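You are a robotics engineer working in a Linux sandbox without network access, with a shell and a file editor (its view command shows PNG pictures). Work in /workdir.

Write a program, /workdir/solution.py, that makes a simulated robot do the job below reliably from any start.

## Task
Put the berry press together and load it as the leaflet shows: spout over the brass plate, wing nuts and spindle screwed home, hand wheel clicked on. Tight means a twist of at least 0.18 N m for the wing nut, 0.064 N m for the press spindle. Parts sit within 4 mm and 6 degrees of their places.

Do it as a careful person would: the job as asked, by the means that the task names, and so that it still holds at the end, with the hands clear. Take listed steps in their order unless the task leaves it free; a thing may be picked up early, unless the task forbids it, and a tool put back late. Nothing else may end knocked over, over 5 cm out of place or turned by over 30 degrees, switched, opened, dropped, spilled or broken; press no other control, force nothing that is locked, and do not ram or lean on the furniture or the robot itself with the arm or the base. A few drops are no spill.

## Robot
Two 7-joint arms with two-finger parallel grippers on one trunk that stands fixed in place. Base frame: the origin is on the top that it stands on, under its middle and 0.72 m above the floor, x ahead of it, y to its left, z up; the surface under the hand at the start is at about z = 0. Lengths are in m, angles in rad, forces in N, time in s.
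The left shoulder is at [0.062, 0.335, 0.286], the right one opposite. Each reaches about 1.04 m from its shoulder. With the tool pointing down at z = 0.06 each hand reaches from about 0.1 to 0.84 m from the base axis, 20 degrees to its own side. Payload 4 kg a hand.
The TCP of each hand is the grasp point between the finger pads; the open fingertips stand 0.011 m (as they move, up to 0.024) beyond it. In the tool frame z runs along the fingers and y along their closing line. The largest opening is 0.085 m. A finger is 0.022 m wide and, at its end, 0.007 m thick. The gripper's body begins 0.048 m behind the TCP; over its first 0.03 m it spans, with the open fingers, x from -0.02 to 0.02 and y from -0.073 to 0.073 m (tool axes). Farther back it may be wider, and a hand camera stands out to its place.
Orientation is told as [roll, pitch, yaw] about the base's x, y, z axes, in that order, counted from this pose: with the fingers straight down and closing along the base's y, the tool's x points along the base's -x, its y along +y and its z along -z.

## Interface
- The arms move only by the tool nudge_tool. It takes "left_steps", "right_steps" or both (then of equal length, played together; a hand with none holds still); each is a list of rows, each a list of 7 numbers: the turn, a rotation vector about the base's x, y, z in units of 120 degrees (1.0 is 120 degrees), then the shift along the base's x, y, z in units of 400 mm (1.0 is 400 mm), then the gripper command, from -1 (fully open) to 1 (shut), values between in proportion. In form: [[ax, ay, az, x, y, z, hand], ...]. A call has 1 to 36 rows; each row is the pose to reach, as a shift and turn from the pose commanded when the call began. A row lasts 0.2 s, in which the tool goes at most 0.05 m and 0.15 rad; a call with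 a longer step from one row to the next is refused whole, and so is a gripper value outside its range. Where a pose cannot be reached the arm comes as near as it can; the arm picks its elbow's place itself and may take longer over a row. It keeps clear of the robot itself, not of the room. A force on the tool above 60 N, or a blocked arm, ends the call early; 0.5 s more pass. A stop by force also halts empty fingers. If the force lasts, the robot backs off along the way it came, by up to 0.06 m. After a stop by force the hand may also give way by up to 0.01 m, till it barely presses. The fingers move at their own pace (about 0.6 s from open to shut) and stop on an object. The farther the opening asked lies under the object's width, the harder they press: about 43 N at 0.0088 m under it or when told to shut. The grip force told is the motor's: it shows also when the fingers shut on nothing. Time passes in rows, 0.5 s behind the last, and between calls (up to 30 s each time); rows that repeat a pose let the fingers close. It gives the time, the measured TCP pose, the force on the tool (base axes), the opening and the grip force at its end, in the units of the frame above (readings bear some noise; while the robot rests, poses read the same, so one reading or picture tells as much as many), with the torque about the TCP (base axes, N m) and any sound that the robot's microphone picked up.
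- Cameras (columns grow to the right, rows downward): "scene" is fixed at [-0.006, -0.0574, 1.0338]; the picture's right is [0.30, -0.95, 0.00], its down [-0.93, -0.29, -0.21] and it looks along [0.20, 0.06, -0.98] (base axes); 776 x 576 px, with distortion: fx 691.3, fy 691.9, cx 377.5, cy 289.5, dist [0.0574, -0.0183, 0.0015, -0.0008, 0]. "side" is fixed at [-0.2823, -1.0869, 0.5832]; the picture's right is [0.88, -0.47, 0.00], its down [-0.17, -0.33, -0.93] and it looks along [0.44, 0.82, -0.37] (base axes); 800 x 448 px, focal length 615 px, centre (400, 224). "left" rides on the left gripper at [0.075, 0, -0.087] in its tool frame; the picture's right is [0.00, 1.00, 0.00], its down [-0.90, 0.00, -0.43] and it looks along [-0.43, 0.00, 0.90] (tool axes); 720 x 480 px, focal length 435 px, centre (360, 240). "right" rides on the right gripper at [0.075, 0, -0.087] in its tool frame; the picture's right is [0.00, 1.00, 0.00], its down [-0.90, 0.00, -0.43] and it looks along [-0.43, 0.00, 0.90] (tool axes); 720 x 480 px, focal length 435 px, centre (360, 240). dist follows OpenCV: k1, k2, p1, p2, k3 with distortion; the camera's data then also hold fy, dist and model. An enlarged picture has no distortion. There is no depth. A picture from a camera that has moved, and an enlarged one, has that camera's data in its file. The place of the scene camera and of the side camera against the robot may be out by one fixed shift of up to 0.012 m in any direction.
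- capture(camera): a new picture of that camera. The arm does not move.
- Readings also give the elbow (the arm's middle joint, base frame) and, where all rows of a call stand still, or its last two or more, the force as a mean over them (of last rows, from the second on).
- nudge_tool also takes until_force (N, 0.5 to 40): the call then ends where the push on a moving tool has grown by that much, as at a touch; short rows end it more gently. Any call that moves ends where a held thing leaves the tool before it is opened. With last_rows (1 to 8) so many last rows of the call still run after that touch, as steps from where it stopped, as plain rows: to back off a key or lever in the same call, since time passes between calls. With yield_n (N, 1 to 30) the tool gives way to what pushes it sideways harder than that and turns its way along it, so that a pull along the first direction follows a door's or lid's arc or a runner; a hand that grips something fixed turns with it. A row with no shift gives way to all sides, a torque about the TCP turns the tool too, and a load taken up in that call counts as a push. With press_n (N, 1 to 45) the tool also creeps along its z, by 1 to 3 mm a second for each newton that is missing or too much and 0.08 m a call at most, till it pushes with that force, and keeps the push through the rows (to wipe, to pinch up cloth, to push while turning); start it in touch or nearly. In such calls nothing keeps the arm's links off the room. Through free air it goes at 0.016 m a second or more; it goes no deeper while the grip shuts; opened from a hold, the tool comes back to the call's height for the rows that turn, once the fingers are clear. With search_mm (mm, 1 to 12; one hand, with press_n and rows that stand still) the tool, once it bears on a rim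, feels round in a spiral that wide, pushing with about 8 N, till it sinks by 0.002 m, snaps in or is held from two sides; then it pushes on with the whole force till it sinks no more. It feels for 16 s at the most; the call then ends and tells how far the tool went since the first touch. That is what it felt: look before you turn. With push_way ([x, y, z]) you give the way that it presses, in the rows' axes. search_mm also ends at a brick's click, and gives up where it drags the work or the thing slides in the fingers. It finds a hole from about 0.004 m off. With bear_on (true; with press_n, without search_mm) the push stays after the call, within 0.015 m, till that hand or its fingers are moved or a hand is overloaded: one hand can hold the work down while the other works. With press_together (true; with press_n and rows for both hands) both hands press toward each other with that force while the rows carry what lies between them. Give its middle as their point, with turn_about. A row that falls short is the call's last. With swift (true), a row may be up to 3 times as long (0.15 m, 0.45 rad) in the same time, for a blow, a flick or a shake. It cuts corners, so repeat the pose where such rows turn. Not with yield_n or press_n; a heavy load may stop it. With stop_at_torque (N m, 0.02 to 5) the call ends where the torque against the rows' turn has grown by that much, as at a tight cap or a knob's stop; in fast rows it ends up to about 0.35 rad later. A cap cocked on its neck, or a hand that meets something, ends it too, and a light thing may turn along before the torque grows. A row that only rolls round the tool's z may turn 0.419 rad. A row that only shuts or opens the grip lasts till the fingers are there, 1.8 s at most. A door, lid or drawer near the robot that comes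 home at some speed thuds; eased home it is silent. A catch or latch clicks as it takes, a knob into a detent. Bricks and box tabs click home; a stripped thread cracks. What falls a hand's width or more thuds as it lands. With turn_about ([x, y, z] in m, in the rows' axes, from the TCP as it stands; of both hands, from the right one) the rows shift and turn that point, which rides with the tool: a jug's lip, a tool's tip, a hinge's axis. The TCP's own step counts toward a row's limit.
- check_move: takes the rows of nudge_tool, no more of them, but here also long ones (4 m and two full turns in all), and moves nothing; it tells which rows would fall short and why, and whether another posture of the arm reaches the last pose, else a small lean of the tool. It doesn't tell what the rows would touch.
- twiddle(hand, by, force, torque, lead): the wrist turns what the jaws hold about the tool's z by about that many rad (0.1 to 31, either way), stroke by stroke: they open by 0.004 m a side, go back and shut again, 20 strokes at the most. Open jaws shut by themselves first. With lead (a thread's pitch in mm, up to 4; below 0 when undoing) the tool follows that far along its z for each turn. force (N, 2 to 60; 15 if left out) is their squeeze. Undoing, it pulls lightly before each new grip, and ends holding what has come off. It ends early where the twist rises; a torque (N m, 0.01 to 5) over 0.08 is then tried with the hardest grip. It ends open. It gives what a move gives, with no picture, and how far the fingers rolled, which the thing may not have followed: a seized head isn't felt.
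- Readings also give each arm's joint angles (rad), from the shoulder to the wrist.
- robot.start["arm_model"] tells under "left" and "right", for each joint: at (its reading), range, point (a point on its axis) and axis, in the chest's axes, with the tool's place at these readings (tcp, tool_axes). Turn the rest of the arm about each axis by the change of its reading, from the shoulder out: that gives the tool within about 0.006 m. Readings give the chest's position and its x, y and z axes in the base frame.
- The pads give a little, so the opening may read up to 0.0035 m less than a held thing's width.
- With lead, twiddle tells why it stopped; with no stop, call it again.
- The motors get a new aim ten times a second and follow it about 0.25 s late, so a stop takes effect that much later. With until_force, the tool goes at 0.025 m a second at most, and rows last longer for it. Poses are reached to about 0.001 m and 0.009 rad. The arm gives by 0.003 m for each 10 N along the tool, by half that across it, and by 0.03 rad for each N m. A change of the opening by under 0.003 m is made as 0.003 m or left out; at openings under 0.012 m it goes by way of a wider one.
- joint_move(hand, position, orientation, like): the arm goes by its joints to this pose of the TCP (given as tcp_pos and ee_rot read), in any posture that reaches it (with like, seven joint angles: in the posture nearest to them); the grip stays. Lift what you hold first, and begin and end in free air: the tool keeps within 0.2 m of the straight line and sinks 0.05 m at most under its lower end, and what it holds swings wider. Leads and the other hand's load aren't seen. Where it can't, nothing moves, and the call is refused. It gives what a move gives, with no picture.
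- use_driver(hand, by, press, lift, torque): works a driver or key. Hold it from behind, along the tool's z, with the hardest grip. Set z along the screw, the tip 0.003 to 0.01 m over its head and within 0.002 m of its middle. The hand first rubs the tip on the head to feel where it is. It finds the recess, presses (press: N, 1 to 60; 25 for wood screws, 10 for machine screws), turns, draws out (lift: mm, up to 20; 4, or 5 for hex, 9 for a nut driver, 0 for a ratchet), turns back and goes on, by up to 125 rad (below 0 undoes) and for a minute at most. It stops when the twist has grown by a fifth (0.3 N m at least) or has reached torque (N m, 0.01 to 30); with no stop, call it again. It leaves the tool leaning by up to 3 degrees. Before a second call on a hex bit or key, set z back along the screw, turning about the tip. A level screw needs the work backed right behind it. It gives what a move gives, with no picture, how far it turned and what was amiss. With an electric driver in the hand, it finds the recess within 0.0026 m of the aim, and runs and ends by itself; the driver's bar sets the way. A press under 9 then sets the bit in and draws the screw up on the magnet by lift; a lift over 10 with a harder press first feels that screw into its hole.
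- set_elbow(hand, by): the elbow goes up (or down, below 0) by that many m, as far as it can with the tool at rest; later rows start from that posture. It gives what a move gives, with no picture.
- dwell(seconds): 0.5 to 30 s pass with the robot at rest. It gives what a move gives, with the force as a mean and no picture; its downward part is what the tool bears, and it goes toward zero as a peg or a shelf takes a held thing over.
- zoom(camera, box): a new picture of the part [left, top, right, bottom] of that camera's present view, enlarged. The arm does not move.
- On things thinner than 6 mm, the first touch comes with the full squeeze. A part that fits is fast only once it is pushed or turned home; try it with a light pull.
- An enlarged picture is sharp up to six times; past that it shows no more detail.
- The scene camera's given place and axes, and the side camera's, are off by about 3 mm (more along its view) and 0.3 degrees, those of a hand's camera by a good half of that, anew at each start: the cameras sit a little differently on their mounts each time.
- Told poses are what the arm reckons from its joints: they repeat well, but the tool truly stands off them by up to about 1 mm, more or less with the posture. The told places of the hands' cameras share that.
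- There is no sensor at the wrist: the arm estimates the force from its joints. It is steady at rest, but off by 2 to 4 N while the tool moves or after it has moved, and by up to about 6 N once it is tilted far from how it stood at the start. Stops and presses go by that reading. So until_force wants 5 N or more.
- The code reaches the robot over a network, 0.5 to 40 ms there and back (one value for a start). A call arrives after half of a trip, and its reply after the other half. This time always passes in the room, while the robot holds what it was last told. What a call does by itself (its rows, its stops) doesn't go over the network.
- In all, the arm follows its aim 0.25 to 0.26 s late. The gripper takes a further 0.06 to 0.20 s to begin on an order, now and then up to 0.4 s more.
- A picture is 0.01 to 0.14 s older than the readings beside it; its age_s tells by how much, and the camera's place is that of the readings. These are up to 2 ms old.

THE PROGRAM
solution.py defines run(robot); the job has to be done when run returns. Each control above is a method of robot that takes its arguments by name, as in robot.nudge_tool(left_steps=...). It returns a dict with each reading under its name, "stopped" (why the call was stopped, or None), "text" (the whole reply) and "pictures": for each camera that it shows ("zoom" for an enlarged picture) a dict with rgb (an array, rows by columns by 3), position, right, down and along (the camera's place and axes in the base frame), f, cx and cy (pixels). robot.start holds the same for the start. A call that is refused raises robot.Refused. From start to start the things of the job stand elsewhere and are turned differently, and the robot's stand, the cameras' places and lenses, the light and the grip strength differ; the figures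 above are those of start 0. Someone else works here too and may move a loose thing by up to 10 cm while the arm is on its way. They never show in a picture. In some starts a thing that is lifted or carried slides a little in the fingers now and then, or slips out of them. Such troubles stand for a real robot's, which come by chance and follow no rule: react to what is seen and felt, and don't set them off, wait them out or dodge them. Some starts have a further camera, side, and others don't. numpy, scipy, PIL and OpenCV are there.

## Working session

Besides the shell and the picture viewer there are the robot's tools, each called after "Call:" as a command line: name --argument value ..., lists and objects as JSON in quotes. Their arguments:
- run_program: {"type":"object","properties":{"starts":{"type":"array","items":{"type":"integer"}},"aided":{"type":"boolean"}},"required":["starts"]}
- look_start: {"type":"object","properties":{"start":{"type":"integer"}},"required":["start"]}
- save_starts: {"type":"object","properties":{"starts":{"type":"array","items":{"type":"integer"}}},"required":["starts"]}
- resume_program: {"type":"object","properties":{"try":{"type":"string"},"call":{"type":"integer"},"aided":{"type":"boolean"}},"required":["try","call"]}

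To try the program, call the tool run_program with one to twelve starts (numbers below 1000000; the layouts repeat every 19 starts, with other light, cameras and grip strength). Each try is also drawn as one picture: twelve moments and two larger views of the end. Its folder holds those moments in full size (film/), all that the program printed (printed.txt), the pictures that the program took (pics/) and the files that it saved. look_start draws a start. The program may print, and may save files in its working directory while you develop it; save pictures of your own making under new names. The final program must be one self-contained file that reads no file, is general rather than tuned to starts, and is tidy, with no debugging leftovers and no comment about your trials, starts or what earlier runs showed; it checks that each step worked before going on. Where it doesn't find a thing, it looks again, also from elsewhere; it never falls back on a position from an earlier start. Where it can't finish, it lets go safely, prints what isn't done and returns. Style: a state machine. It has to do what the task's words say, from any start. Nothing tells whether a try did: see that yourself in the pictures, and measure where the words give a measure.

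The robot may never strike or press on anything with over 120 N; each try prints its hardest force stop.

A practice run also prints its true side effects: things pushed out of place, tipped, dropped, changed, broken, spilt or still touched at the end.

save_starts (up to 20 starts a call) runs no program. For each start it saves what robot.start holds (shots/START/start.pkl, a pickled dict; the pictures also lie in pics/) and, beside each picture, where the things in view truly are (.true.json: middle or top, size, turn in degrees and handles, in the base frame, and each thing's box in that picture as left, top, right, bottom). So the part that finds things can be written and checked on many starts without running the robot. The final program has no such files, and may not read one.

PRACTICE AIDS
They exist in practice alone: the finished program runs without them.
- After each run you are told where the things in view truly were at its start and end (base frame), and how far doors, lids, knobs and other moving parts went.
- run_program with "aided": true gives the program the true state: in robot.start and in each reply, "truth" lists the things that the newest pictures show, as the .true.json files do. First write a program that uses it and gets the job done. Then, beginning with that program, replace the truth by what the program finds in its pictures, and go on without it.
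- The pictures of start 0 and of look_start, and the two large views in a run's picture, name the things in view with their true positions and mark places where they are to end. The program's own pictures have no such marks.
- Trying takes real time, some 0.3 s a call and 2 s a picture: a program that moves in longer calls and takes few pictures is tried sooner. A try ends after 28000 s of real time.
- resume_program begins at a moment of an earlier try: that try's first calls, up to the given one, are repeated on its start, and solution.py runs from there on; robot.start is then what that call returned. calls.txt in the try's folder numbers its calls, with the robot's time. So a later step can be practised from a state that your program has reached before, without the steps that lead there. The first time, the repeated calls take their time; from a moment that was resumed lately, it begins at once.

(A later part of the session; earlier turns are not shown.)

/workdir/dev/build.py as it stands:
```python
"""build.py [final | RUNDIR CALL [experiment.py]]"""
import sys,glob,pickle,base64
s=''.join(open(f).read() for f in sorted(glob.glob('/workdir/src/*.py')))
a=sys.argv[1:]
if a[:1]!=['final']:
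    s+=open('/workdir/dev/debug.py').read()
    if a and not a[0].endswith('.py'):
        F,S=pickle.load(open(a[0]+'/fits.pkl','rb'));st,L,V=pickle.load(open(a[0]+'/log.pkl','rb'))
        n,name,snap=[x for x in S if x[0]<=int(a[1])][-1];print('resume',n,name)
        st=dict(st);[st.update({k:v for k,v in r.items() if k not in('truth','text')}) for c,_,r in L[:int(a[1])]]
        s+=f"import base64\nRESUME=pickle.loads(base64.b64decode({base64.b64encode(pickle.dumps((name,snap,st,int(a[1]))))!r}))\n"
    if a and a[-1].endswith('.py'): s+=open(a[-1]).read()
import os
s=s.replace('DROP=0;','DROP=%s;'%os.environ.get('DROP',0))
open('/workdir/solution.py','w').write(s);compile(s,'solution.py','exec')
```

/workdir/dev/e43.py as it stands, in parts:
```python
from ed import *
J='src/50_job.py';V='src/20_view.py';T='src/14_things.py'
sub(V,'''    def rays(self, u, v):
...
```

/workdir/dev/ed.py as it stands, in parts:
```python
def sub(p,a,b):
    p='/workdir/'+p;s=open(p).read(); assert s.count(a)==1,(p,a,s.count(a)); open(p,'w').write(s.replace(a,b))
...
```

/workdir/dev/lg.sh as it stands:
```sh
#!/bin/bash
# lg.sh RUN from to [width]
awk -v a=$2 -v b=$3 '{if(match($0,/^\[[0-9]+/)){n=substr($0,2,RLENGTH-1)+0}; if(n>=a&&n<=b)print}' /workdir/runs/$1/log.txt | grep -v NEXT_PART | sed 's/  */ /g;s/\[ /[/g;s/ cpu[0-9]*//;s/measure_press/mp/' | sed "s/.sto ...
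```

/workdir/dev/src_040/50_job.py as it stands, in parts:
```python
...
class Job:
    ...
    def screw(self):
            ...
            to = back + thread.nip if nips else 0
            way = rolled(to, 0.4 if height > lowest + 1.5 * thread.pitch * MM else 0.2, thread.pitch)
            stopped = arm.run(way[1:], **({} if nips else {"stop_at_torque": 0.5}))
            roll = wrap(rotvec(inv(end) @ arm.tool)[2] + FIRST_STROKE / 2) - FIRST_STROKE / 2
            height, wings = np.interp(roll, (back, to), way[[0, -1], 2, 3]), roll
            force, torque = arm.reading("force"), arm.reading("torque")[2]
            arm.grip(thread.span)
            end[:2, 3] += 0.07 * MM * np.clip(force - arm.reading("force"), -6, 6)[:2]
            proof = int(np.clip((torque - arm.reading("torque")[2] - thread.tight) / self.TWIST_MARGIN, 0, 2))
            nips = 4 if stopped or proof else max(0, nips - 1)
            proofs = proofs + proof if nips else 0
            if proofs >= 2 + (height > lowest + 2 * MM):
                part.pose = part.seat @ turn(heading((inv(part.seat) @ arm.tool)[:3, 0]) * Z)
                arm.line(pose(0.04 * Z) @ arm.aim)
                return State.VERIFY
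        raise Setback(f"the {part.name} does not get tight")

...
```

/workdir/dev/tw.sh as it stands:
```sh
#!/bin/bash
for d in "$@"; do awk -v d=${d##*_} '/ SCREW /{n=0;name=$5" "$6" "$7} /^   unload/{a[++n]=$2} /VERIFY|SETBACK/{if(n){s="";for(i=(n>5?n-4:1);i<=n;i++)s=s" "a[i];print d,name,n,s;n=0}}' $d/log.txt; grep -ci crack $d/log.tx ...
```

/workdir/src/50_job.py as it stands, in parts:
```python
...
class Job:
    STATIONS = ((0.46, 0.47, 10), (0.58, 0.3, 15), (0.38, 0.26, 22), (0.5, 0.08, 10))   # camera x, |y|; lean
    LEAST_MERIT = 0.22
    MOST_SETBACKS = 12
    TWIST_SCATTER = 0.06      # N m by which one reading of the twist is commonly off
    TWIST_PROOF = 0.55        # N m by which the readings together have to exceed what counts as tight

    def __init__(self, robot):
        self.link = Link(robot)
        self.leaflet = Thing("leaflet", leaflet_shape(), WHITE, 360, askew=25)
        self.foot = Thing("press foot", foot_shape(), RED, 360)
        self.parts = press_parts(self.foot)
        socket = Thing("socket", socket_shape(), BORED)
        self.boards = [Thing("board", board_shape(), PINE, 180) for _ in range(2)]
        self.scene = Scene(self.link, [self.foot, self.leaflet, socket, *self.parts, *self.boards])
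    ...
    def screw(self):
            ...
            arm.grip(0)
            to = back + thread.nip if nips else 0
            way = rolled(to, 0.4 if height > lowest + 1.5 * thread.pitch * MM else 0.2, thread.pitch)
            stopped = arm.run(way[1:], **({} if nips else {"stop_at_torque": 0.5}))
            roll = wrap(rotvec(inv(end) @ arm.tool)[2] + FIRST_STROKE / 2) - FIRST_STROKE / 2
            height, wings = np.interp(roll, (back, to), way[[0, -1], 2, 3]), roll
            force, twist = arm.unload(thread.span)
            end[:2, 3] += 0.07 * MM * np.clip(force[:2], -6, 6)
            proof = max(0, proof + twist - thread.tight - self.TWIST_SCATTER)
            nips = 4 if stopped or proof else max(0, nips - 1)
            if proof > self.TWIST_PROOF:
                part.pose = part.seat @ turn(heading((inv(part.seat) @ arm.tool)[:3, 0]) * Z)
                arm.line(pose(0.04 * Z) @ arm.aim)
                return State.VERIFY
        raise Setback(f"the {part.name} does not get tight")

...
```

Call:
run_program --starts '[113,62,66,116,117,118,119,120,121,122]' --aided true

```text
start 113: the program ran to its end; ended at 1021 s after 740 calls; force stops 0; side effects: none; picture: runs/046_start113/film.png
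truly, at the start (base frame, m): press foot middle [0.247, 0.06, 0.07], turned -113.0 degrees; juice pan middle [0.431, 0.281, 0.022], turned -144.0 degrees; strainer plate middle [0.212, 0.246, 0.015], turned -24.0 degrees; slatted cage middle [0.208, 0.416, 0.037], turned 159.0 degrees; berry pouch middle [0.198, -0.123, 0.023], turned 46.0 degrees; press plate middle [0.262, -0.203, 0.022], turned -90.0 degrees; thrust block middle [0.22, -0.279, 0.021], turned -20.0 degrees; press yoke middle [0.351, -0.322, 0.018], turned 84.0 degrees; wing nut middle [0.434, -0.338, 0.007], turned 15.0 degrees; wing nut middle [0.462, -0.225, 0.02], turned 159.0 degrees; press spindle middle [0.346, -0.151, 0.021], turned 36.0 degrees; hand wheel middle [0.344, 0.438, 0.019], turned 121.0 degrees; berry press leaflet middle [0.622, 0.07, 0.133], turned -90.0 degrees; right berry press parts board middle [0.357, -0.195, 0.019], turned -90.0 degrees; left berry press parts board middle [0.362, 0.327, 0.005], turned -89.0 degrees
truly, at the end (base frame, m): press foot middle [0.247, 0.06, 0.07], turned -113.0 degrees; juice pan middle [0.242, 0.062, 0.026], turned -113.0 degrees; strainer plate middle [0.253, 0.057, 0.025], turned -17.0 degrees; slatted cage middle [0.254, 0.057, 0.052], turned 33.0 degrees; berry pouch middle [0.252, 0.057, 0.05], turned 57.0 degrees; press plate middle [0.254, 0.058, 0.08], turned -51.0 degrees; thrust block middle [0.254, 0.057, 0.089], turned -10.0 degrees; press yoke middle [0.253, 0.058, 0.121], turned 67.0 degrees; wing nut middle [0.28, 0.121, 0.133], turned -116.0 degrees; wing nut middle [0.226, -0.006, 0.133], turned -110.0 degrees; press spindle middle [0.253, 0.058, 0.137], turned 36.0 degrees; hand wheel middle [0.253, 0.058,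 0.169], turned 51.0 degrees; left berry press parts board middle [0.362, 0.327, 0.005], turned -89.0 degrees
The press is together and loaded.
fitted 11/11 real 1572 cpu 131

start 62: the program ran to its end; ended at 1368 s after 975 calls; force stops 0; side effects: none; picture: runs/046_start62/film.png
truly, at the start (base frame, m): press foot middle [0.362, -0.056, 0.07], turned 96.0 degrees; juice pan middle [0.423, 0.163, 0.022], turned -171.0 degrees; strainer plate middle [0.168, 0.149, 0.007], turned -50.0 degrees; slatted cage middle [0.209, 0.289, 0.038], turned 52.0 degrees; berry pouch middle [0.225, -0.185, 0.028], turned -114.0 degrees; press plate middle [0.191, -0.405, 0.017], turned 136.0 degrees; thrust block middle [0.183, -0.301, 0.011], turned 28.0 degrees; press yoke middle [0.328, -0.397, 0.019], turned 98.0 degrees; wing nut middle [0.512, -0.346, 0.008], turned 76.0 degrees; wing nut middle [0.443, -0.276, 0.02], turned -166.0 degrees; press spindle middle [0.507, -0.384, 0.019], turned 18.0 degrees; hand wheel middle [0.447, 0.344, 0.019], turned 7.0 degrees; berry press leaflet middle [0.618, -0.032, 0.133], turned -89.0 degrees; right berry press parts board middle [0.357, -0.295, 0.019], turned -90.0 degrees; left berry press parts board middle [0.361, 0.244, 0.005], turned -91.0 degrees
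truly, at the end (base frame, m): press foot middle [0.362, -0.056, 0.07], turned 96.0 degrees; juice pan middle [0.368, -0.056, 0.026], turned 96.0 degrees; strainer plate middle [0.355, -0.059, 0.025], turned -95.0 degrees; slatted cage middle [0.355, -0.058, 0.052], turned 147.0 degrees; berry pouch middle [0.354, -0.058, 0.05], turned -93.0 degrees; press plate middle [0.356, -0.058, 0.08], turned -168.0 degrees; thrust block middle [0.356, -0.057, 0.089], turned -42.0 degrees; press yoke middle [0.355, -0.057, 0.121], turned -84.0 degrees; wing nut middle [0.347, 0.012, 0.133], turned -140.0 degrees; wing nut middle [0.362, -0.125, 0.133], turned -45.0 degrees; press spindle middle [0.355, -0.057, 0.137], turned 71.0 degrees; hand wheel middle [0.355, -0.057, 0.169], turned -41.0 degrees; right berry press parts board middle [0.357, -0.295, 0.019], turned -90.0 degrees; left berry press parts board middle [0.361, 0.244, 0.005], turned -91.0 degrees
96 pick Setback: the strainer plate is no longer where it was seen.
404 shove Setback: the wing nut had to be pushed into the open.
601 shove Setback: the wing nut had to be pushed into the open.
The press is together and loaded.
fitted 11/11 real 1989 cpu 228

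start 66: the program ran to its end; ended at 1227 s after 885 calls; force stops 0; side effects: none; picture: runs/046_start66/film.png
truly, at the start (base frame, m): press foot middle [0.235, -0.04, 0.07], turned -23.0 degrees; juice pan middle [0.314, 0.316, 0.022], turned 88.0 degrees; strainer plate middle [0.255, 0.17, 0.017], turned -117.0 degrees; slatted cage middle [0.169, 0.315, 0.035], turned -136.0 degrees; berry pouch middle [0.2, -0.2, 0.024], turned -122.0 degrees; press plate middle [0.262, -0.303, 0.022], turned -90.0 degrees; thrust block middle [0.208, -0.401, 0.018], turned 54.0 degrees; press yoke middle [0.342, -0.295, 0.019], turned -90.0 degrees; wing nut middle [0.507, -0.305, 0.013], turned -12.0 degrees; wing nut middle [0.475, -0.216, 0.02], turned -166.0 degrees; press spindle middle [0.457, -0.422, 0.015], turned -54.0 degrees; hand wheel middle [0.456, 0.168, 0.019], turned 11.0 degrees; berry press leaflet middle [0.629, 0.0, 0.133], turned -90.0 degrees; right berry press parts board middle [0.357, -0.295, 0.019], turned -90.0 degrees; left berry press parts board middle [0.349, 0.276, 0.005], turned -86.0 degrees
truly, at the end (base frame, m): press foot middle [0.235, -0.04, 0.07], turned -23.0 degrees; juice pan middle [0.233, -0.045, 0.026], turned -23.0 degrees; strainer plate middle [0.237, -0.035, 0.025], turned -141.0 degrees; slatted cage middle [0.237, -0.034, 0.052], turned -117.0 degrees; berry pouch middle [0.237, -0.033, 0.05], turned -152.0 degrees; press plate middle [0.237, -0.034, 0.08], turned -89.0 degrees; thrust block middle [0.238, -0.035, 0.089], turned -86.0 degrees; press yoke middle [0.238, -0.033, 0.121], turned 156.0 degrees; wing nut middle [0.175, -0.006, 0.133], turned -151.0 degrees; wing nut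 middle [0.302, -0.06, 0.133], turned -124.0 degrees; press spindle middle [0.238, -0.033, 0.137], turned 27.0 degrees; hand wheel middle [0.238, -0.033, 0.169], turned -51.0 degrees; right berry press parts board middle [0.357, -0.295, 0.019], turned -90.0 degrees; left berry press parts board middle [0.349, 0.276, 0.005], turned -86.0 degrees
366 hand_over Setback: the wing nut cannot be passed on and has to be put down.
437 lower Setback: the wing nut does not go down into its place.
The press is together and loaded.
fitted 11/11 real 1783 cpu 163

start 116: the program ran to its end; ended at 1006 s after 707 calls; force stops 0; side effects: none; picture: runs/046_start116/film.png
truly, at the start (base frame, m): press foot middle [0.317, 0.103, 0.07], turned -159.0 degrees; juice pan middle [0.37, 0.319, 0.022], turned -154.0 degrees; strainer plate middle [0.24, 0.277, 0.017], turned -88.0 degrees; slatted cage middle [0.186, 0.443, 0.036], turned 126.0 degrees; berry pouch middle [0.197, -0.058, 0.023], turned 56.0 degrees; press plate middle [0.165, -0.166, 0.012], turned 51.0 degrees; thrust block middle [0.201, -0.308, 0.011], turned 3.0 degrees; press yoke middle [0.325, -0.139, 0.019], turned -54.0 degrees; wing nut middle [0.453, -0.249, 0.02], turned 70.0 degrees; wing nut middle [0.432, -0.185, 0.02], turned -74.0 degrees; press spindle middle [0.496, 0.007, 0.013], turned 70.0 degrees; hand wheel middle [0.477, 0.479, 0.019], turned -32.0 degrees; berry press leaflet middle [0.622, 0.12, 0.133], turned -90.0 degrees; left berry press parts board middle [0.357, 0.383, 0.005], turned -87.0 degrees; right berry press parts board middle [0.357, -0.145, 0.019], turned -90.0 degrees
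truly, at the end (base frame, m): press foot middle [0.317, 0.103, 0.07], turned -159.0 degrees; juice pan middle [0.316, 0.108, 0.026], turned -159.0 degrees; strainer plate middle [0.32, 0.096, 0.025], turned -102.0 degrees; slatted cage middle [0.321, 0.096, 0.052], turned -54.0 degrees; berry pouch middle [0.321, 0.097, 0.05], turned 103.0 degrees; press plate middle [0.322, 0.095, 0.08], turned 97.0 degrees; thrust block middle [0.322, 0.096, 0.089], turned 17.0 degrees; press yoke middle [0.32, 0.097, 0.121], turned -160.0 degrees; wing nut middle [0.384, 0.121, 0.133], turned -126.0 degrees; wing nut middle [0.255, 0.072, 0.133], turned 163.0 degrees; press spindle middle [0.32, 0.097, 0.137], turned -10.0 degrees; hand wheel middle [0.32, 0.097, 0.169], turned -141.0 degrees; left berry press parts board middle [0.357, 0.383, 0.005], turned -87.0 degrees
The press is together and loaded.
fitted 11/11 real 1540 cpu 137

start 117: the program ran to its end; ended at 1023 s after 754 calls; force stops 0; side effects: none; picture: runs/046_start117/film.png
truly, at the start (base frame, m): press foot middle [0.279, -0.042, 0.07], turned -167.0 degrees; juice pan middle [0.353, 0.169, 0.022], turned -50.0 degrees; strainer plate middle [0.204, 0.19, 0.015], turned 80.0 degrees; slatted cage middle [0.197, 0.334, 0.036], turned 134.0 degrees; berry pouch middle [0.248, -0.222, 0.028], turned -113.0 degrees; press plate middle [0.253, -0.459, 0.012], turned -16.0 degrees; thrust block middle [0.179, -0.363, 0.011], turned -56.0 degrees; press yoke middle [0.351, -0.409, 0.019], turned -77.0 degrees; wing nut middle [0.473, -0.266, 0.02], turned -40.0 degrees; wing nut middle [0.399, -0.236, 0.02], turned -116.0 degrees; press spindle middle [0.379, -0.143, 0.011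], turned 90.0 degrees; hand wheel middle [0.376, 0.368, 0.015], turned -76.0 degrees; right berry press parts board middle [0.368, -0.303, 0.019], turned -90.0 degrees; berry press leaflet middle [0.622, -0.03, 0.133], turned -90.0 degrees; left berry press parts board middle [0.357, 0.235, 0.005], turned -90.0 degrees
truly, at the end (base frame, m): press foot middle [0.279, -0.042, 0.07], turned -167.0 degrees; juice pan middle [0.277, -0.036, 0.026], turned -168.0 degrees; strainer plate middle [0.28, -0.047, 0.025], turned 54.0 degrees; slatted cage middle [0.281, -0.047, 0.052], turned -128.0 degrees; berry pouch middle [0.28, -0.049, 0.05], turned -98.0 degrees; press plate middle [0.282, -0.047, 0.08], turned 74.0 degrees; thrust block middle [0.281, -0.047, 0.089], turned -127.0 degrees; press yoke middle [0.28, -0.048, 0.121], turned 13.0 degrees; wing nut middle [0.348, -0.034, 0.133], turned 45.0 degrees; wing nut middle [0.214, -0.064, 0.133], turned 60.0 degrees; press spindle middle [0.28, -0.048, 0.137], turned -112.0 degrees; hand wheel middle [0.28, -0.048, 0.169], turned -80.0 degrees; right berry press parts board middle [0.368, -0.303, 0.019], turned -90.0 degrees; left berry press parts board middle [0.357, 0.235, 0.005], turned -90.0 degrees
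The press is together and loaded.
fitted 11/11 real 1592 cpu 142

start 118: the program ran to its end; ended at 1166 s after 813 calls; force stops 0; side effects: none; picture: runs/046_start118/film.png
truly, at the start (base frame, m): press foot middle [0.317, 0.02, 0.07], turned -90.0 degrees; juice pan middle [0.402, 0.221, 0.022], turned -155.0 degrees; strainer plate middle [0.225, 0.217, 0.017], turned 161.0 degrees; slatted cage middle [0.208, 0.353, 0.04], turned -150.0 degrees; berry pouch middle [0.178, -0.194, 0.018], turned 81.0 degrees; press plate middle [0.193, -0.325, 0.017], turned 25.0 degrees; thrust block middle [0.206, -0.397, 0.011], turned -13.0 degrees; press yoke middle [0.347, -0.308, 0.019], turned -120.0 degrees; wing nut middle [0.512, -0.218, 0.01], turned -154.0 degrees; wing nut middle [0.338, -0.111, 0.011], turned -93.0 degrees; press spindle middle [0.454, -0.358, 0.017], turned -151.0 degrees; hand wheel middle [0.411, 0.412, 0.019], turned 11.0 degrees; right berry press parts board middle [0.357, -0.245, 0.019], turned -90.0 degrees; berry press leaflet middle [0.622, 0.02, 0.133], turned -90.0 degrees; left berry press parts board middle [0.322, 0.298, 0.005], turned -87.0 degrees
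truly, at the end (base frame, m): press foot middle [0.317, 0.02, 0.07], turned -90.0 degrees; juice pan middle [0.311, 0.019, 0.026], turned -91.0 degrees; strainer plate middle [0.324, 0.02, 0.025], turned 133.0 degrees; slatted cage middle [0.325, 0.02, 0.052], turned 156.0 degrees; berry pouch middle [0.323, 0.019, 0.05], turned 114.0 degrees; press plate middle [0.325, 0.02, 0.08], turned -46.0 degrees; thrust block middle [0.326, 0.02, 0.089], turned 124.0 degrees; press yoke middle [0.325, 0.021, 0.121], turned -90.0 degrees; wing nut middle [0.324, 0.089, 0.133], turned -112.0 degrees; wing nut middle [0.324, -0.049, 0.133], turned -38.0 degrees; press spindle middle [0.325, 0.021, 0.137], turned 68.0 degrees; hand wheel middle [0.325, 0.021, 0.169], turned -40.0 degrees; left berry press parts board middle [0.322, 0.298, 0.005], turned -87.0 degrees; right berry press parts board middle [0.357, -0.245, 0.019], turned -90.0 degrees
126 carry Setback: the right arm finds no way to bring the slatted cage to the press.
348 hand_over Setback: the wing nut cannot be passed on and has to be put down.
514 hand_over Setback: the wing nut cannot be passed on and has to be put down.
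The press is together and loaded.
fitted 11/11 real 1697 cpu 157

start 119: the program ran to its end; ended at 1439 s after 1013 calls; force stops 0; side effects: none; picture: runs/046_start119/film.png
truly, at the start (base frame, m): press foot middle [0.362, -0.056, 0.07], turned 96.0 degrees; juice pan middle [0.423, 0.163, 0.022], turned -171.0 degrees; strainer plate middle [0.168, 0.149, 0.007], turned -50.0 degrees; slatted cage middle [0.209, 0.289, 0.038], turned 52.0 degrees; berry pouch middle [0.225, -0.185, 0.028], turned -114.0 degrees; press plate middle [0.191, -0.405, 0.017], turned 136.0 degrees; thrust block middle [0.183, -0.301, 0.011], turned 27.0 degrees; press yoke middle [0.328, -0.397, 0.019], turned 98.0 degrees; wing nut middle [0.512, -0.347, 0.008], turned 76.0 degrees; wing nut middle [0.443, -0.276, 0.02], turned -166.0 degrees; press spindle middle [0.507, -0.384, 0.019], turned 18.0 degrees; hand wheel middle [0.447, 0.344, 0.019], turned 7.0 degrees; berry press leaflet middle [0.618, -0.032, 0.133], turned -89.0 degrees; right berry press parts board middle [0.357, -0.295, 0.019], turned -90.0 degrees; left berry press parts board middle [0.361, 0.244, 0.005], turned -91.0 degrees
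truly, at the end (base frame, m): press foot middle [0.361, -0.056, 0.07], turned 97.0 degrees; juice pan middle [0.367, -0.056, 0.026], turned 97.0 degrees; strainer plate middle [0.354, -0.058, 0.025], turned -18.0 degrees; slatted cage middle [0.353, -0.057, 0.052], turned -103.0 degrees; berry pouch middle [0.354, -0.056, 0.05], turned -88.0 degrees; press plate middle [0.354, -0.057, 0.08], turned -164.0 degrees; thrust block middle [0.355, -0.057, 0.089], turned -40.0 degrees; press yoke middle [0.355, -0.057, 0.121], turned -83.0 degrees; wing nut middle [0.362, -0.125, 0.133], turned -133.0 degrees; wing nut middle [0.346, 0.012, 0.133], turned -27.0 degrees; press spindle middle [0.355, -0.057, 0.137], turned 59.0 degrees; hand wheel middle [0.355, -0.057, 0.169], turned -56.0 degrees; right berry press parts board middle [0.357, -0.295, 0.019], turned -90.0 degrees; left berry press parts board middle [0.361, 0.244, 0.005], turned -91.0 degrees
127 carry Setback: the right arm did not arrive (stopped in row 7 (right hand): the held thing left the tool; the commanded pose is now the measured one).
470 shove Setback: the wing nut had to be pushed into the open.
528 shove Setback: the wing nut had to be pushed into the open.
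The press is together and loaded.
fitted 11/11 real 2080 cpu 235

start 120: the program ran to its end; ended at 969 s after 687 calls; force stops 0; side effects: none; picture: runs/046_start120/film.png
truly, at the start (base frame, m): press foot middle [0.239, 0.066, 0.07], turned -76.0 degrees; juice pan middle [0.425, 0.215, 0.022], turned 108.0 degrees; strainer plate middle [0.206, 0.26, 0.015], turned -48.0 degrees; slatted cage middle [0.224, 0.404, 0.04], turned -130.0 degrees; berry pouch middle [0.257, -0.123, 0.028], turned -75.0 degrees; press plate middle [0.177, -0.268, 0.012], turned 80.0 degrees; thrust block middle [0.22, -0.339, 0.011], turned -15.0 degrees; press yoke middle [0.47, -0.236, 0.019], turned -176.0 degrees; wing nut middle [0.372, -0.165, 0.02], turned -132.0 degrees; wing nut middle [0.38, -0.063, 0.012], turned 128.0 degrees; press spindle middle [0.502, -0.29, 0.016], turned -9.0 degrees; hand wheel middle [0.432, 0.437, 0.019], turned -174.0 degrees; left berry press parts board middle [0.355, 0.323, 0.005], turned -85.0 degrees; berry press leaflet middle [0.621, 0.045, 0.133], turned -90.0 degrees; right berry press parts board middle [0.357, -0.195, 0.019], turned -90.0 degrees
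truly, at the end (base frame, m): press foot middle [0.24, 0.067, 0.07], turned -76.0 degrees; juice pan middle [0.235, 0.065, 0.026], turned -74.0 degrees; strainer plate middle [0.247, 0.068, 0.025], turned 46.0 degrees; slatted cage middle [0.247, 0.068, 0.052], turned 166.0 degrees; berry pouch middle [0.245, 0.067, 0.05], turned -44.0 degrees; press plate middle [0.247, 0.068, 0.08], turned -12.0 degrees; thrust block middle [0.248, 0.067, 0.089], turned 16.0 degrees; press yoke middle [0.247, 0.068, 0.121], turned -76.0 degrees; wing nut middle [0.263, 0.001, 0.133], turned -29.0 degrees; wing nut middle [0.229, 0.135, 0.133], turned -106.0 degrees; press spindle middle [0.247, 0.068, 0.137], turned 39.0 degrees; hand wheel middle [0.247, 0.068, 0.169], turned 105.0 degrees; left berry press parts board middle [0.355, 0.323, 0.005], turned -85.0 degrees
The press is together and loaded.
fitted 11/11 real 1485 cpu 135

start 121: the program ran to its end; ended at 1425 s after 1011 calls; force stops 0; side effects: none; picture: runs/046_start121/film.png
truly, at the start (base frame, m): press foot middle [0.344, 0.129, 0.07], turned -111.0 degrees; juice pan middle [0.352, 0.378, 0.022], turned 56.0 degrees; strainer plate middle [0.197, 0.32, 0.014], turned -177.0 degrees; slatted cage middle [0.171, 0.468, 0.036], turned 35.0 degrees; berry pouch middle [0.2, -0.04, 0.024], turned 54.0 degrees; press plate middle [0.221, -0.263, 0.022], turned -165.0 degrees; thrust block middle [0.203, -0.179, 0.016], turned -169.0 degrees; press yoke middle [0.342, -0.145, 0.019], turned -90.0 degrees; wing nut middle [0.291, -0.003, 0.007], turned -157.0 degrees; wing nut middle [0.39, -0.014, 0.01], turned 161.0 degrees; press spindle middle [0.588, -0.154, 0.012],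 turned -18.0 degrees; hand wheel middle [0.364, 0.514, 0.019], turned 151.0 degrees; right berry press parts board middle [0.357, -0.145, 0.019], turned -90.0 degrees; berry press leaflet middle [0.616, 0.162, 0.133], turned -90.0 degrees; left berry press parts board middle [0.349, 0.408, 0.005], turned -83.0 degrees
truly, at the end (base frame, m): press foot middle [0.344, 0.129, 0.07], turned -111.0 degrees; juice pan middle [0.338, 0.132, 0.026], turned -111.0 degrees; strainer plate middle [0.35, 0.128, 0.025], turned 136.0 degrees; slatted cage middle [0.35, 0.127, 0.052], turned 167.0 degrees; berry pouch middle [0.35, 0.128, 0.05], turned -79.0 degrees; press plate middle [0.351, 0.127, 0.08], turned -149.0 degrees; thrust block middle [0.351, 0.128, 0.089], turned 148.0 degrees; press yoke middle [0.351, 0.126, 0.121], turned -111.0 degrees; wing nut middle [0.326, 0.062, 0.133], turned 144.0 degrees; wing nut middle [0.375, 0.191, 0.133], turned -120.0 degrees; press spindle middle [0.351, 0.126, 0.137], turned 155.0 degrees; hand wheel middle [0.351, 0.126, 0.169], turned 93.0 degrees; left berry press parts board middle [0.349, 0.408, 0.005], turned -83.0 degrees
100 carry Setback: the right arm did not arrive (stopped in row 4 (right hand): the held thing left the tool; the commanded pose is now the measured one).
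202 carry Setback: the left arm did not arrive (stopped in row 18 (left hand): the held thing left the tool; the commanded pose is now the measured one).
324 carry Setback: the left arm did not arrive (stopped in row 5 (left hand): the held thing left the tool; the commanded pose is now the measured one).
392 carry Setback: the left arm did not arrive (stopped in row 6 (left hand): the held thing left the tool; the commanded pose is now the measured one).
The press is together and loaded.
fitted 11/11 real 2071 cpu 296

start 122: the program ran to its end; ended at 945 s after 719 calls; force stops 0; side effects: none; picture: runs/046_start122/film.png
truly, at the start (base frame, m): press foot middle [0.252, 0.048, 0.07], turned 42.0 degrees; juice pan middle [0.422, 0.278, 0.022], turned -11.0 degrees; strainer plate middle [0.209, 0.266, 0.017], turned -120.0 degrees; slatted cage middle [0.245, 0.462, 0.04], turned -139.0 degrees; berry pouch middle [0.28, -0.181, 0.028], turned -85.0 degrees; press plate middle [0.183, -0.2, 0.012], turned 102.0 degrees; thrust block middle [0.258, -0.353, 0.011], turned -23.0 degrees; press yoke middle [0.316, -0.272, 0.019], turned 156.0 degrees; wing nut middle [0.474, -0.11, 0.02], turned -76.0 degrees; wing nut middle [0.373, -0.119, 0.02], turned 102.0 degrees; press spindle middle [0.498, -0.174, 0.019], turned -27.0 degrees; hand wheel middle [0.361, 0.457, 0.019], turned -95.0 degrees; right berry press parts board middle [0.357, -0.195, 0.019], turned -90.0 degrees; left berry press parts board middle [0.339, 0.361, 0.005], turned -93.0 degrees; berry press leaflet middle [0.624, 0.119, 0.133], turned -90.0 degrees
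truly, at the end (base frame, m): press foot middle [0.252, 0.048, 0.07], turned 42.0 degrees; juice pan middle [0.255, 0.043, 0.026], turned 42.0 degrees; strainer plate middle [0.246, 0.053, 0.025], turned -125.0 degrees; slatted cage middle [0.247, 0.053, 0.052], turned 80.0 degrees; berry pouch middle [0.248, 0.053, 0.05], turned -54.0 degrees; press plate middle [0.247, 0.052, 0.08], turned 93.0 degrees; thrust block middle [0.247, 0.053, 0.089], turned 57.0 degrees; press yoke middle [0.246, 0.053, 0.121], turned -138.0 degrees; wing nut middle [0.299, 0.099, 0.133], turned -35.0 degrees; wing nut middle [0.196, 0.007, 0.133], turned -104.0 degrees; press spindle middle [0.246, 0.053, 0.137], turned -12.0 degrees; hand wheel middle [0.246, 0.053, 0.169], turned 179.0 degrees; left berry press parts board middle [0.339, 0.361, 0.005], turned -93.0 degrees
The press is together and loaded.
fitted 11/11 real 1469 cpu 136
```

```bash
cd /workdir; python dev/build.py final; cp solution.py dev/final_047.py; cd dev; ./tw.sh ../runs/046_*
```

```text
start113 WING NUT left 13  -0.04/-0.00:-171@134 -0.01/0.00:9@134 S-0.28/-0.33:-101@133 0.25/0.60:-108@133 0.63/0.63:-116@133
start113 WING NUT right 14  0.02/0.00:114@134 0.02/0.00:-66@134 S-0.28/-0.30:-98@133 0.70/0.80:-102@133 0.68/0.93:-110@133
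start113 PRESS SPINDLE left 8  S-0.09/-0.30:47@137 0.30/0.30:36@137 0.29/0.07:36@137 0.33/0.30:36@137 0.25/0.30:36@137
start116 WING NUT right 13  0.02/0.00:92@134 -0.07/-0.00:-89@134 S-0.09/-0.10:-111@133 0.67/0.67:-117@133 0.71/0.93:-127@133
start116 WING NUT right 13  -0.06/0.00:114@134 0.05/0.00:-66@134 S-0.17/-0.30:178@133 0.65/0.57:172@133 0.84/0.80:163@133
start116 PRESS SPINDLE right 9  0.47/0.60:-10@137 -0.01/0.17:-10@137 0.26/0.00:-10@137 0.22/0.30:-10@137 0.54/0.67:-10@137
start117 WING NUT right 13  0.02/0.00:-91@134 -0.02/0.00:89@134 S-0.29/-0.30:57@133 0.80/0.07:54@133 0.94/0.93:45@133
start117 WING NUT right 14  -0.04/0.00:-79@134 0.08/0.00:101@134 S-0.21/-0.30:72@133 0.59/0.87:68@133 0.69/0.90:60@133
start117 PRESS SPINDLE left 11  S-0.09/0.00:-102@137 0.51/0.27:-112@137 0.17/0.27:-112@137 0.21/0.33:-112@137 0.62/0.57:-112@137
start118 WING NUT right 15  0.01/0.00:105@134 -0.12/0.00:-74@134 S-0.18/-0.23:-97@133 0.68/0.77:-103@133 0.76/0.93:-112@133
start118 WING NUT right 15  0.03/0.00:-88@134 0.16/0.00:93@134 S-0.14/-0.27:-23@133 0.49/0.67:-29@133 1.02/0.80:-38@133
start118 PRESS SPINDLE left 8  0.04/0.00:68@137 0.03/0.27:68@137 0.47/0.37:68@137 0.32/0.27:68@137 0.19/0.30:68@137
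start119 WING NUT left 14  -0.05/0.00:-2@135 -0.04/0.00:178@134 0.02/0.00:-2@134 S-0.19/-0.33:-128@133 0.84/0.93:-134@133
start119 WING NUT right 12  0.00/0.00:107@135 -0.05/0.00:-64@135 0.13/0.00:118@134 S-0.26/-0.27:-23@133 0.77/0.87:-27@133
start119 PRESS SPINDLE left 10  0.17/0.33:59@137 0.07/0.00:59@137 0.10/0.30:59@137 0.06/0.30:59@137 0.31/0.30:59@137
start120 WING NUT right 13  0.00/0.03:124@134 0.17/0.00:-56@134 S-0.18/-0.33:-92@133 0.60/0.63:-97@133 0.83/0.90:-106@133
start120 WING NUT right 13  0.02/-0.20:-68@134 -0.08/-0.33:115@134 S-0.03/-0.03:-13@133 0.74/0.70:-20@133 0.93/0.87:-29@133
start120 PRESS SPINDLE left 4  0.03/-0.30:-142@142 -0.02/-0.03:-54@140 0.34/0.30:39@137 0.76/0.60:39@137
start121 WING NUT right 14  0.01/0.00:102@134 0.03/0.00:-78@134 S-0.05/-0.13:-103@133 0.54/0.60:-111@133 0.76/0.67:-120@133
start121 WING NUT right 13  0.15/0.07:100@134 -0.05/0.00:-80@134 S-0.20/-0.27:158@133 0.63/0.93:152@133 0.79/0.90:144@133
start121 PRESS SPINDLE left 11  S-0.12/0.00:158@137 0.31/0.30:155@137 0.20/-0.07:155@137 0.16/0.30:155@137 0.54/0.37:155@137
start122 WING NUT right 14  -0.03/0.00:123@134 -0.03/0.00:-56@134 S-0.14/-0.17:-90@133 0.57/0.57:-96@133 0.78/0.93:-104@133
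start122 WING NUT right 13  -0.01/0.03:-78@134 0.04/-0.07:102@134 S-0.15/-0.30:-21@133 0.52/0.60:-27@133 1.02/1.10:-35@133
start122 PRESS SPINDLE left 9  0.29/0.27:-12@137 0.11/0.10:-12@137 0.21/0.27:-12@137 0.32/0.37:-12@137 0.30/0.30:-12@137
start62 WING NUT right 14  0.08/-0.30:81@135 0.03/-0.07:-99@134 -0.22/-0.00:81@134 S-0.20/-0.30:-40@133 0.81/0.87:-45@133
start62 WING NUT left 15  -0.01/-0.30:-167@135 0.05/0.30:14@134 S-0.14/0.00:-123@133 0.52/0.57:-130@133 0.90/0.90:-140@133
start62 PRESS SPINDLE left 12  0.40/0.30:71@137 0.09/0.23:71@137 0.06/0.30:71@137 0.12/0.30:71@137 0.47/0.37:71@137
start66 WING NUT left 14  0.08/0.07:-23@135 0.04/0.00:156@134 0.01/-0.30:-23@134 S-0.12/-0.27:-145@133 0.85/0.90:-151@133
start66 WING NUT right 14  0.02/0.00:95@134 -0.04/0.00:-85@134 S-0.12/-0.30:-108@133 0.64/0.57:-116@133 0.77/0.90:-124@133
start66 PRESS SPINDLE left 12  0.18/0.27:27@137 0.21/-0.00:27@137 0.15/0.00:27@137 0.25/0.27:27@137 0.40/0.27:27@137
```

```bash
cd /workdir; cd dev; cat > t56.py <<'EOF'
import re,glob,numpy as np,pickle
free=[]
for d in sorted(glob.glob('../runs/046_*')):
    t=open(d+'/log.txt').read();sp=t[t.index('SCREW PRESS SPINDLE'):]
    U=[(s=='S',(float(a)+float(b))/2,int(y),int(z),float(g)) for s,a,b,y,z,g in re.findall(r'unload (S?)(\S+)/(\S+):(\S+)@(\d+) gap (\S+)',sp)]
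    H=[u for u in U if u[2]==U[-1][2] and not u[0]]
    g=re.findall(r'grip (\d\d\.\d)',sp)[0]
    print(d[-3:],'grip',g,'n',len(H),'mean',round(np.mean([u[1] for u in H]),2),' '.join(f"{'S'*u[0]}{u[1]:.2f}({u[4]:.1f})" for u in U))
    free+=[(float(a)+float(b))/2 for s,a,b,y,z in re.findall(r'unload (S?)(\S+)/(\S+):(\S+)@(\d+)',t[:t.index('SCREW PRESS SPINDLE')]) if int(z)>134]+[u[1] for u in U if u[3]>138]
print(len(free),np.mean(free),np.std(free),np.sort(free)[-6:])
EOF
python t56.py; ./lg.sh 046_start66 400 445 170 | grep -v '^ #' ; ./lg.sh 046_start118 118 135 170 | grep -v '^ #'
```

```text
113 grip 38.8 n 5 mean 0.22 -0.03(27.2) -0.15(27.2) 0.01(27.2) S-0.20(28.2) 0.30(27.2) 0.18(27.2) 0.32(27.5) 0.28(27.5)
116 grip 44.3 n 6 mean 0.28 -0.11(28.1) 0.01(28.1) 0.09(28.1) S-0.04(27.6) 0.53(27.1) 0.08(27.1) 0.13(27.6) 0.26(27.6) 0.60(27.6)
117 grip 39.8 n 4 mean 0.37 0.12(27.5) -0.05(27.5) -0.01(27.5) 0.05(27.5) -0.18(27.5) -0.06(27.5) S-0.04(27.9) 0.39(26.9) 0.22(27.2) 0.27(27.5) 0.59(27.5)
118 grip 45.7 n 5 mean 0.23 0.06(27.2) 0.10(26.9) 0.17(26.9) 0.02(27.5) 0.15(27.9) 0.42(27.9) 0.30(27.5) 0.24(27.5)
119 grip 42.6 n 6 mean 0.23 -0.03(27.1) -0.02(27.1) 0.07(27.1) S-0.20(27.7) 0.43(27.1) 0.25(27.1) 0.04(27.7) 0.20(27.7) 0.18(27.7) 0.30(28.1)
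120 grip 40.9 n 2 mean 0.5 -0.14(27.6) -0.03(27.6) 0.32(27.6) 0.68(27.6)
121 grip 38.3 n 4 mean 0.26 0.17(27.6) 0.02(27.6) 0.05(27.6) -0.01(27.6) 0.01(27.6) -0.01(28.1) S-0.06(27.6) 0.30(26.8) 0.07(27.2) 0.23(27.6) 0.46(27.6)
122 grip 40.9 n 5 mean 0.25 -0.04(27.6) -0.03(27.6) 0.04(27.6) S-0.19(28.1) 0.28(27.3) 0.11(27.3) 0.24(27.6) 0.34(27.6) 0.30(28.1)
t62 grip 45.5 n 9 mean 0.22 0.03(27.1) -0.01(27.1) S0.04(27.1) 0.43(26.9) 0.21(27.1) -0.01(27.6) -0.01(27.6) 0.35(26.9) 0.16(27.1) 0.18(27.6) 0.21(27.6) 0.42(26.9)
t66 grip 40.3 n 9 mean 0.19 -0.05(27.1) -0.07(27.1) S-0.19(27.1) 0.27(26.7) 0.13(27.1) 0.27(27.7) 0.07(27.7) 0.23(26.7) 0.10(27.1) 0.07(27.7) 0.26(27.7) 0.34(27.1)
205 -0.008731707317073172 0.06773766628450108 [0.145 0.165 0.17  0.17  0.19  0.21 ]
[437 t578] RECOVER WING NUT right
[437 t578] PUT_DOWN WING NUT right
[441 t589] RECOVER WING NUT right
[444 t595] AIM WING NUT right
 fit112 mp press foot s 0.67 d [0.5 -1.1 -0.1] r [0. 0. 0.2] at [238.5 -34.6 -0.1] tilt 0.0 yaw -22.6 err [0.8 -1.1 -0.6] ttilt 0
[118 t173] PICK SLATTED CAGE right
 take right w 72.5 cost 0.17 final True lean 8 worldlean 8 q [1.14 1.09 -0.51 0.81 0.38 1.22 0.62]
 fit22 take slatted cage s 0.54 d [-0.1 -0.5 0. ] r [0. -0. -0.] at [208.4 353.7 9.6] tilt 0.1 yaw -59.2 err [0.4 0.7 -0.4] ttilt 0
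 fit23 _see_held slatted cage s 0.56 d [1. -0.1 -0. ] r [0. 0. 0.] at [208.4 353.9 9.9] tilt 0.0 yaw -59.3 err [0.4 0.9 -0.1] ttilt 0
 fit24 _see_held slatted cage s 0.56 d [1. -0.1 -0. ] r [0. -0.1 0. ] at [208.5 353.8 9.9] tilt 0.0 yaw -59.3 err [0.4 0.8 -0.1] ttilt 0
[126 t188] CARRY SLATTED CAGE right
 [126] SETBACK in carry slatted cage: the right arm finds no way to bring the slatted cage to the press
[126 t188] RECOVER SLATTED CAGE right
[126 t188] PUT_DOWN SLATTED CAGE right
[130 t202] RECOVER SLATTED CAGE right
[133 t209] AIM SLATTED CAGE right
 fit25 mp press foot s 0.61 d [0.1 -0.1 -0.9] r [0. 0. 0.] at [324.6 20.6 -0.9] tilt 0.0 yaw -89.9 err [0.6 0.6 -1.4] ttilt 0
 fit26 in_press strainer plate s 0.78 d [0. 0.1 0.1] r [0. -0. -4.5] at [323.6 19.6 18.3] tilt 0.4 yaw -144.6 err [0.6 0.6 0.3] ttilt 0
```

```bash
cd /workdir/dev; cat > e44.py <<'EOF'
from ed import *
J='src/50_job.py'
sub(J,'''    TWIST_SCATTER = 0.06      # N m by which one reading of the twist is commonly off
    TWIST_PROOF = 0.55        # N m by which the readings together have to exceed what counts as tight
''','''    TWIST_PROOF = 0.6         # N m by which the noisy readings of the twist together have to exceed what is tight
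''')
sub(J,' - thread.tight - self.TWIST_SCATTER)',' - thread.tight)')
EOF
python e44.py; ./lg.sh 046_start66 366 399 170 | cut -c1-165 | head -60
```

```text
[366 t488] HAND_OVER WING NUT right
 [366] SETBACK in hand_over wing nut: the wing nut cannot be passed on and has to be put down
[366 t488] RECOVER WING NUT right
[366 t488] PUT_DOWN WING NUT right
 # 369 nudge_tool right {'until_force': 6} ['stopped in row 9 (right hand): FORCE'] z 47.4 F [-0.9 -0.7 1.9] M [0.06 -0.11 0.08] gap 4.0 grip 36.9 q7 1.288
 # 370 nudge_tool right {} [] z 47.4 F [-1.4 -0.5 1.6] M [0.04 -0.11 0.06] gap 15.8 grip 0.2 q7 1.288
[370 t497] RECOVER WING NUT right
[373 t502] AIM WING NUT right
 fit79 mp press foot s 0.55 d [-0.3 1.2 -0.4] r [0. 0. -0.2] at [238. -33.5 -0.4] tilt 0.0 yaw -22.8 err [0.3 0.1 -1. ] ttilt 0
[378 t509] LOCATE WING NUT right
 fit80 locate wing nut s 0.76 d [-0.4 -0.4 -0.3] r [0.8 0.1 180. ] at [442.5 -297.9 9.7] tilt 0.6 yaw 81.5 err [-0.4 0.1 -0.8] ttilt 0
[383 t514] PICK WING NUT right
 # 385 nudge_tool right {} [] z 125.7 F [-0.8 2.2 0.6] M [-0.14 0.03 0. ] gap 47.9 grip 0.0 q7 0.148
 take right w 35.8 cost 0.70 final True lean 0 worldlean 1 q [-0.23 0.6 -0.43 2.02 0.4 0.62 -0.61]
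 fit81 take wing nut s 0.78 d [0. -0.3 0. ] r [0. -0. 0.] at [442.7 -298. 9.6] tilt 0.6 yaw 81.5 err [-0.2 0. -0.9] ttilt 0
 # 388 nudge_tool right {'until_force': 8} [] z 39.5 F [-0.4 0. 2. ] M [0.15 -0.08 0.04] gap 47.9 grip 0.0 q7 -0.646
 # 389 nudge_tool right {} [] z 39.7 F [-0.3 -0.1 2. ] M [0.15 -0.06 0.06] gap 36.0 grip 40.4 q7 -0.646
 fit82 _see_held wing nut s 0.75 d [0.4 -0. 1.9] r [-0. 0. -0.] at [441.5 -297.3 7.7] tilt 0.8 yaw 81.7 err [-1.4 0.6 -2.8] ttilt 0
 fit83 _see_held wing nut s 0.75 d [0.4 0. 1.9] r [0.1 0.4 0.3] at [441.5 -297.3 7.7] tilt 0.4 yaw 81.4 err [-1.4 0.6 -2.8] ttilt 0
 # 391 nudge_tool right {'until_force': 10} [] z 64.9 F [-0.1 1.5 -0.2] M [-0.12 0.14 -0.27] gap 36.0 grip 40.4 q7 -0.627
[391 t526] CARRY WING NUT right
 fit84 _see_held wing nut s 0.79 d [0.4 0. 0.4] r [-0. 0. -0.] at [174.5 -6.7 148.4] tilt 0.3 yaw -67.6 err [0.6 0.3 -2.1] ttilt 1
 fit85 _see_held wing nut s 0.78 d [0.4 -0. 0.4] r [-0.3 0.1 0.1] at [174.5 -6.7 148.4] tilt 0.7 yaw -67.5 err [0.6 0.3 -2.1] ttilt 1
 # 396 nudge_tool right {} [] z 180.8 F [-0.2 0.3 1.1] M [0.04 -0.11 0. ] gap 36.0 grip 40.3 q7 1.482
[397 t538] LOWER WING NUT right
 # 398 nudge_tool right {'until_force': 6} ['stopped in row 8 (right hand): FORCE'] z 167.2 F [-1.4 0.2 1.8] M [0.12 -0.1 -0.03] gap 36.0 grip 39.6 q7 1.459
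 # 399 nudge_tool right {} [] z 173.9 F [0.6 -0.7 -0.6] M [0.14 0.15 -0.19] gap 36.0 grip 40.2 q7 1.466
 fit86 _see_held wing nut s 0.78 d [0. -0. 0.2] r [0. 0. -0.] at [175.2 -6.3 142.2] tilt 0.3 yaw -67.6 err [1.2 -0.2 -2.3] ttilt 1
 fit87 _see_held wing nut s 0.78 d [0. -0. 0.3] r [0.1 0.4 0.1] at [175.2 -6.3 142.1] tilt 0.4 yaw -67.7 err [1.3 -0.2 -2.4] ttilt 1
 # 401 nudge_tool right {'until_force': 6} ['stopped in row 6 (right hand): FORCE'] z 167.4 F [-0.5 -0.8 3.3] M [0.13 0.03 -0.05] gap 36.0 grip 39.9 q7 1.447
 # 402 nudge_tool right {} [] z 174.1 F [0.2 0.2 1.1] M [0.11 0.15 -0.12] gap 36.0 grip 40.6 q7 1.466
 fit88 _see_held wing nut s 0.78 d [-0. -0. -0.2] r [-0. 0. -0.] at [176.4 -6.5 142.5] tilt 0.1 yaw -67.7 err [0.4 0.5 -2. ] ttilt 0
 fit89 _see_held wing nut s 0.78 d [0. -0. -0.3] r [-0.7 -0.2 0.1] at [176.4 -6.4 142.5] tilt 0.8 yaw -67.4 err [0.4 0.5 -2. ] ttilt 0
 # 404 nudge_tool right {'until_force': 6} ['stopped in row 7 (right hand): FORCE'] z 167.4 F [0.9 -1.4 2.9] M [0.23 0.17 -0.02] gap 36.0 grip 40.2 q7 1.45
 # 405 nudge_tool right {} [] z 174.5 F [0.9 -0.9 0.5] M [0.22 0.1 -0.12] gap 36.0 grip 39.9 q7 1.464
 # 406 nudge_tool right {} [] z 173.3 F [0.3 0.5 1.5] M [0.04 0.02 -0.1 ] gap 36.0 grip 40.0 q7 1.459
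 fit90 _see_held wing nut s 0.77 d [-0. 0. 0.1] r [-0. -0. 0.] at [173.3 -7.1 141.6] tilt 0.2 yaw -67.7 err [0.3 -0.2 -1.9] ttilt 0
 fit91 _see_held wing nut s 0.77 d [-0. 0. 0.1] r [-0.1 -0.1 0. ] at [173.3 -7.1 141.6] tilt 0.3 yaw -67.7 err [0.3 -0.2 -1.9] ttilt 0
 # 408 nudge_tool right {'until_force': 6} ['stopped in row 6 (right hand): FORCE'] z 167.5 F [-0.8 0.7 2.9] M [0.04 -0.03 -0.16] gap 36.0 grip 39.6 q7 1.454
 # 409 nudge_tool right {} [] z 173.6 F [0.1 0.1 0.8] M [0. -0.06 -0.16] gap 36.0 grip 39.7 q7 1.464
 fit92 _see_held wing nut s 0.81 d [0. 0. 0.] r [-0. 0. 0.] at [175.6 -4.6 141.9] tilt 0.2 yaw -67.7 err [0.6 0.4 -1.6] ttilt 0
 fit93 _see_held wing nut s 0.81 d [-0. -0. 0.1] r [-0.2 0.1 0.1] at [175.6 -4.6 141.9] tilt 0.4 yaw -67.7 err [0.7 0.4 -1.6] ttilt 0
 # 411 nudge_tool right {'until_force': 6} ['stopped in row 7 (right hand): FORCE'] z 167.7 F [-0.4 0.6 2.9] M [0.08 -0.14 -0.05] gap 36.0 grip 40.1 q7 1.452
 # 412 nudge_tool right {} [] z 174.2 F [0.3 1.3 -0.2] M [-0.13 0.11 -0.17] gap 36.0 grip 40.3 q7 1.464
 fit94 _see_held wing nut s 0.79 d [-0. -0. -0.1] r [-0. 0. -0.] at [173.8 -8.2 142.6] tilt 0.4 yaw -67.7 err [0.8 -0.2 -1.9] ttilt 0
 fit95 _see_held wing nut s 0.79 d [-0. -0. -0.2] r [0.1 -0.3 -0.1] at [173.8 -8.3 142.7] tilt 0.6 yaw -67.7 err [0.7 -0.2 -1.8] ttilt 0
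 # 414 nudge_tool right {'until_force': 6} ['stopped in row 5 (right hand): FORCE'] z 168.6 F [-0.7 0.6 1.4] M [-0.07 -0.1 0. ] gap 36.0 grip 39.8 q7 1.456
 # 415 nudge_tool right {} [] z 174.1 F [-2.1 0.7 0.3] M [-0.09 -0.19 -0.13] gap 36.0 grip 40.6 q7 1.463
 fit96 _see_held wing nut s 0.80 d [-0. 0. 0.] r [0. -0. -0.] at [174.9 -6.2 142.5] tilt 0.2 yaw -67.7 err [0.9 0.8 -2. ] ttilt 0
 fit97 _see_held wing nut s 0.80 d [-0. 0. -0.1] r [-0.1 -0.4 0. ] at [174.9 -6.2 142.5] tilt 0.6 yaw -67.7 err [0.8 0.7 -2. ] ttilt 0
 # 417 nudge_tool right {'until_force': 6} ['stopped in row 7 (right hand): FORCE'] z 167.8 F [-2.1 2. 0.3] M [0.1 -0.08 -0.17] gap 36.0 grip 40.6 q7 1.457
 # 418 nudge_tool right {} [] z 174.0 F [-2. 1.2 -0.5] M [0. -0.15 -0.16] gap 36.0 grip 40.1 q7 1.466
 fit98 _see_held wing nut s 0.80 d [-0. -0. -0.] r [-0. -0. 0.] at [175.7 -7.3 142.4] tilt 0.2 yaw -67.7 err [0.7 0.7 -2.1] ttilt 0
 fit99 _see_held wing nut s 0.79 d [0. -0. -0.1] r [-0.3 -0.3 -0.1] at [175.7 -7.2 142.5] tilt 0.6 yaw -67.5 err [0.6 0.7 -2. ] ttilt 0
 # 420 nudge_tool right {'until_force': 6} ['stopped in row 6 (right hand): FORCE'] z 168.2 F [-0.9 1. 2. ] M [-0.18 -0.13 0. ] gap 36.0 grip 40.3 q7 1.459
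 # 421 nudge_tool right {} [] z 174.6 F [-0.9 0.6 -1.1] M [0.04 -0.09 -0.09] gap 36.0 grip 40.6 q7 1.478
 fit100 _see_held wing nut s 0.79 d [0. -0. -0.1] r [-0. 0. 0.] at [177.3 -4.8 143. ] tilt 0.3 yaw -67.6 err [0.3 0.1 -1.5] ttilt 0
 fit101 _see_held wing nut s 0.79 d [0. -0. -0.2] r [-0.2 -0.4 -0.1] at [177.2 -4.8 143.2] tilt 0.6 yaw -67.4 err [0.2 0.1 -1.3] ttilt 0
 # 423 nudge_tool right {'until_force': 6} ['stopped in row 7 (right hand): FORCE'] z 168.2 F [0. 0.3 1.6] M [0.03 0. -0.1 ] gap 36.0 grip 40.5 q7 1.459
 # 424 nudge_tool right {} [] z 173.8 F [-1.4 0. 0.9] M [0.14 -0.06 0.02] gap 36.0 grip 39.8 q7 1.47
```

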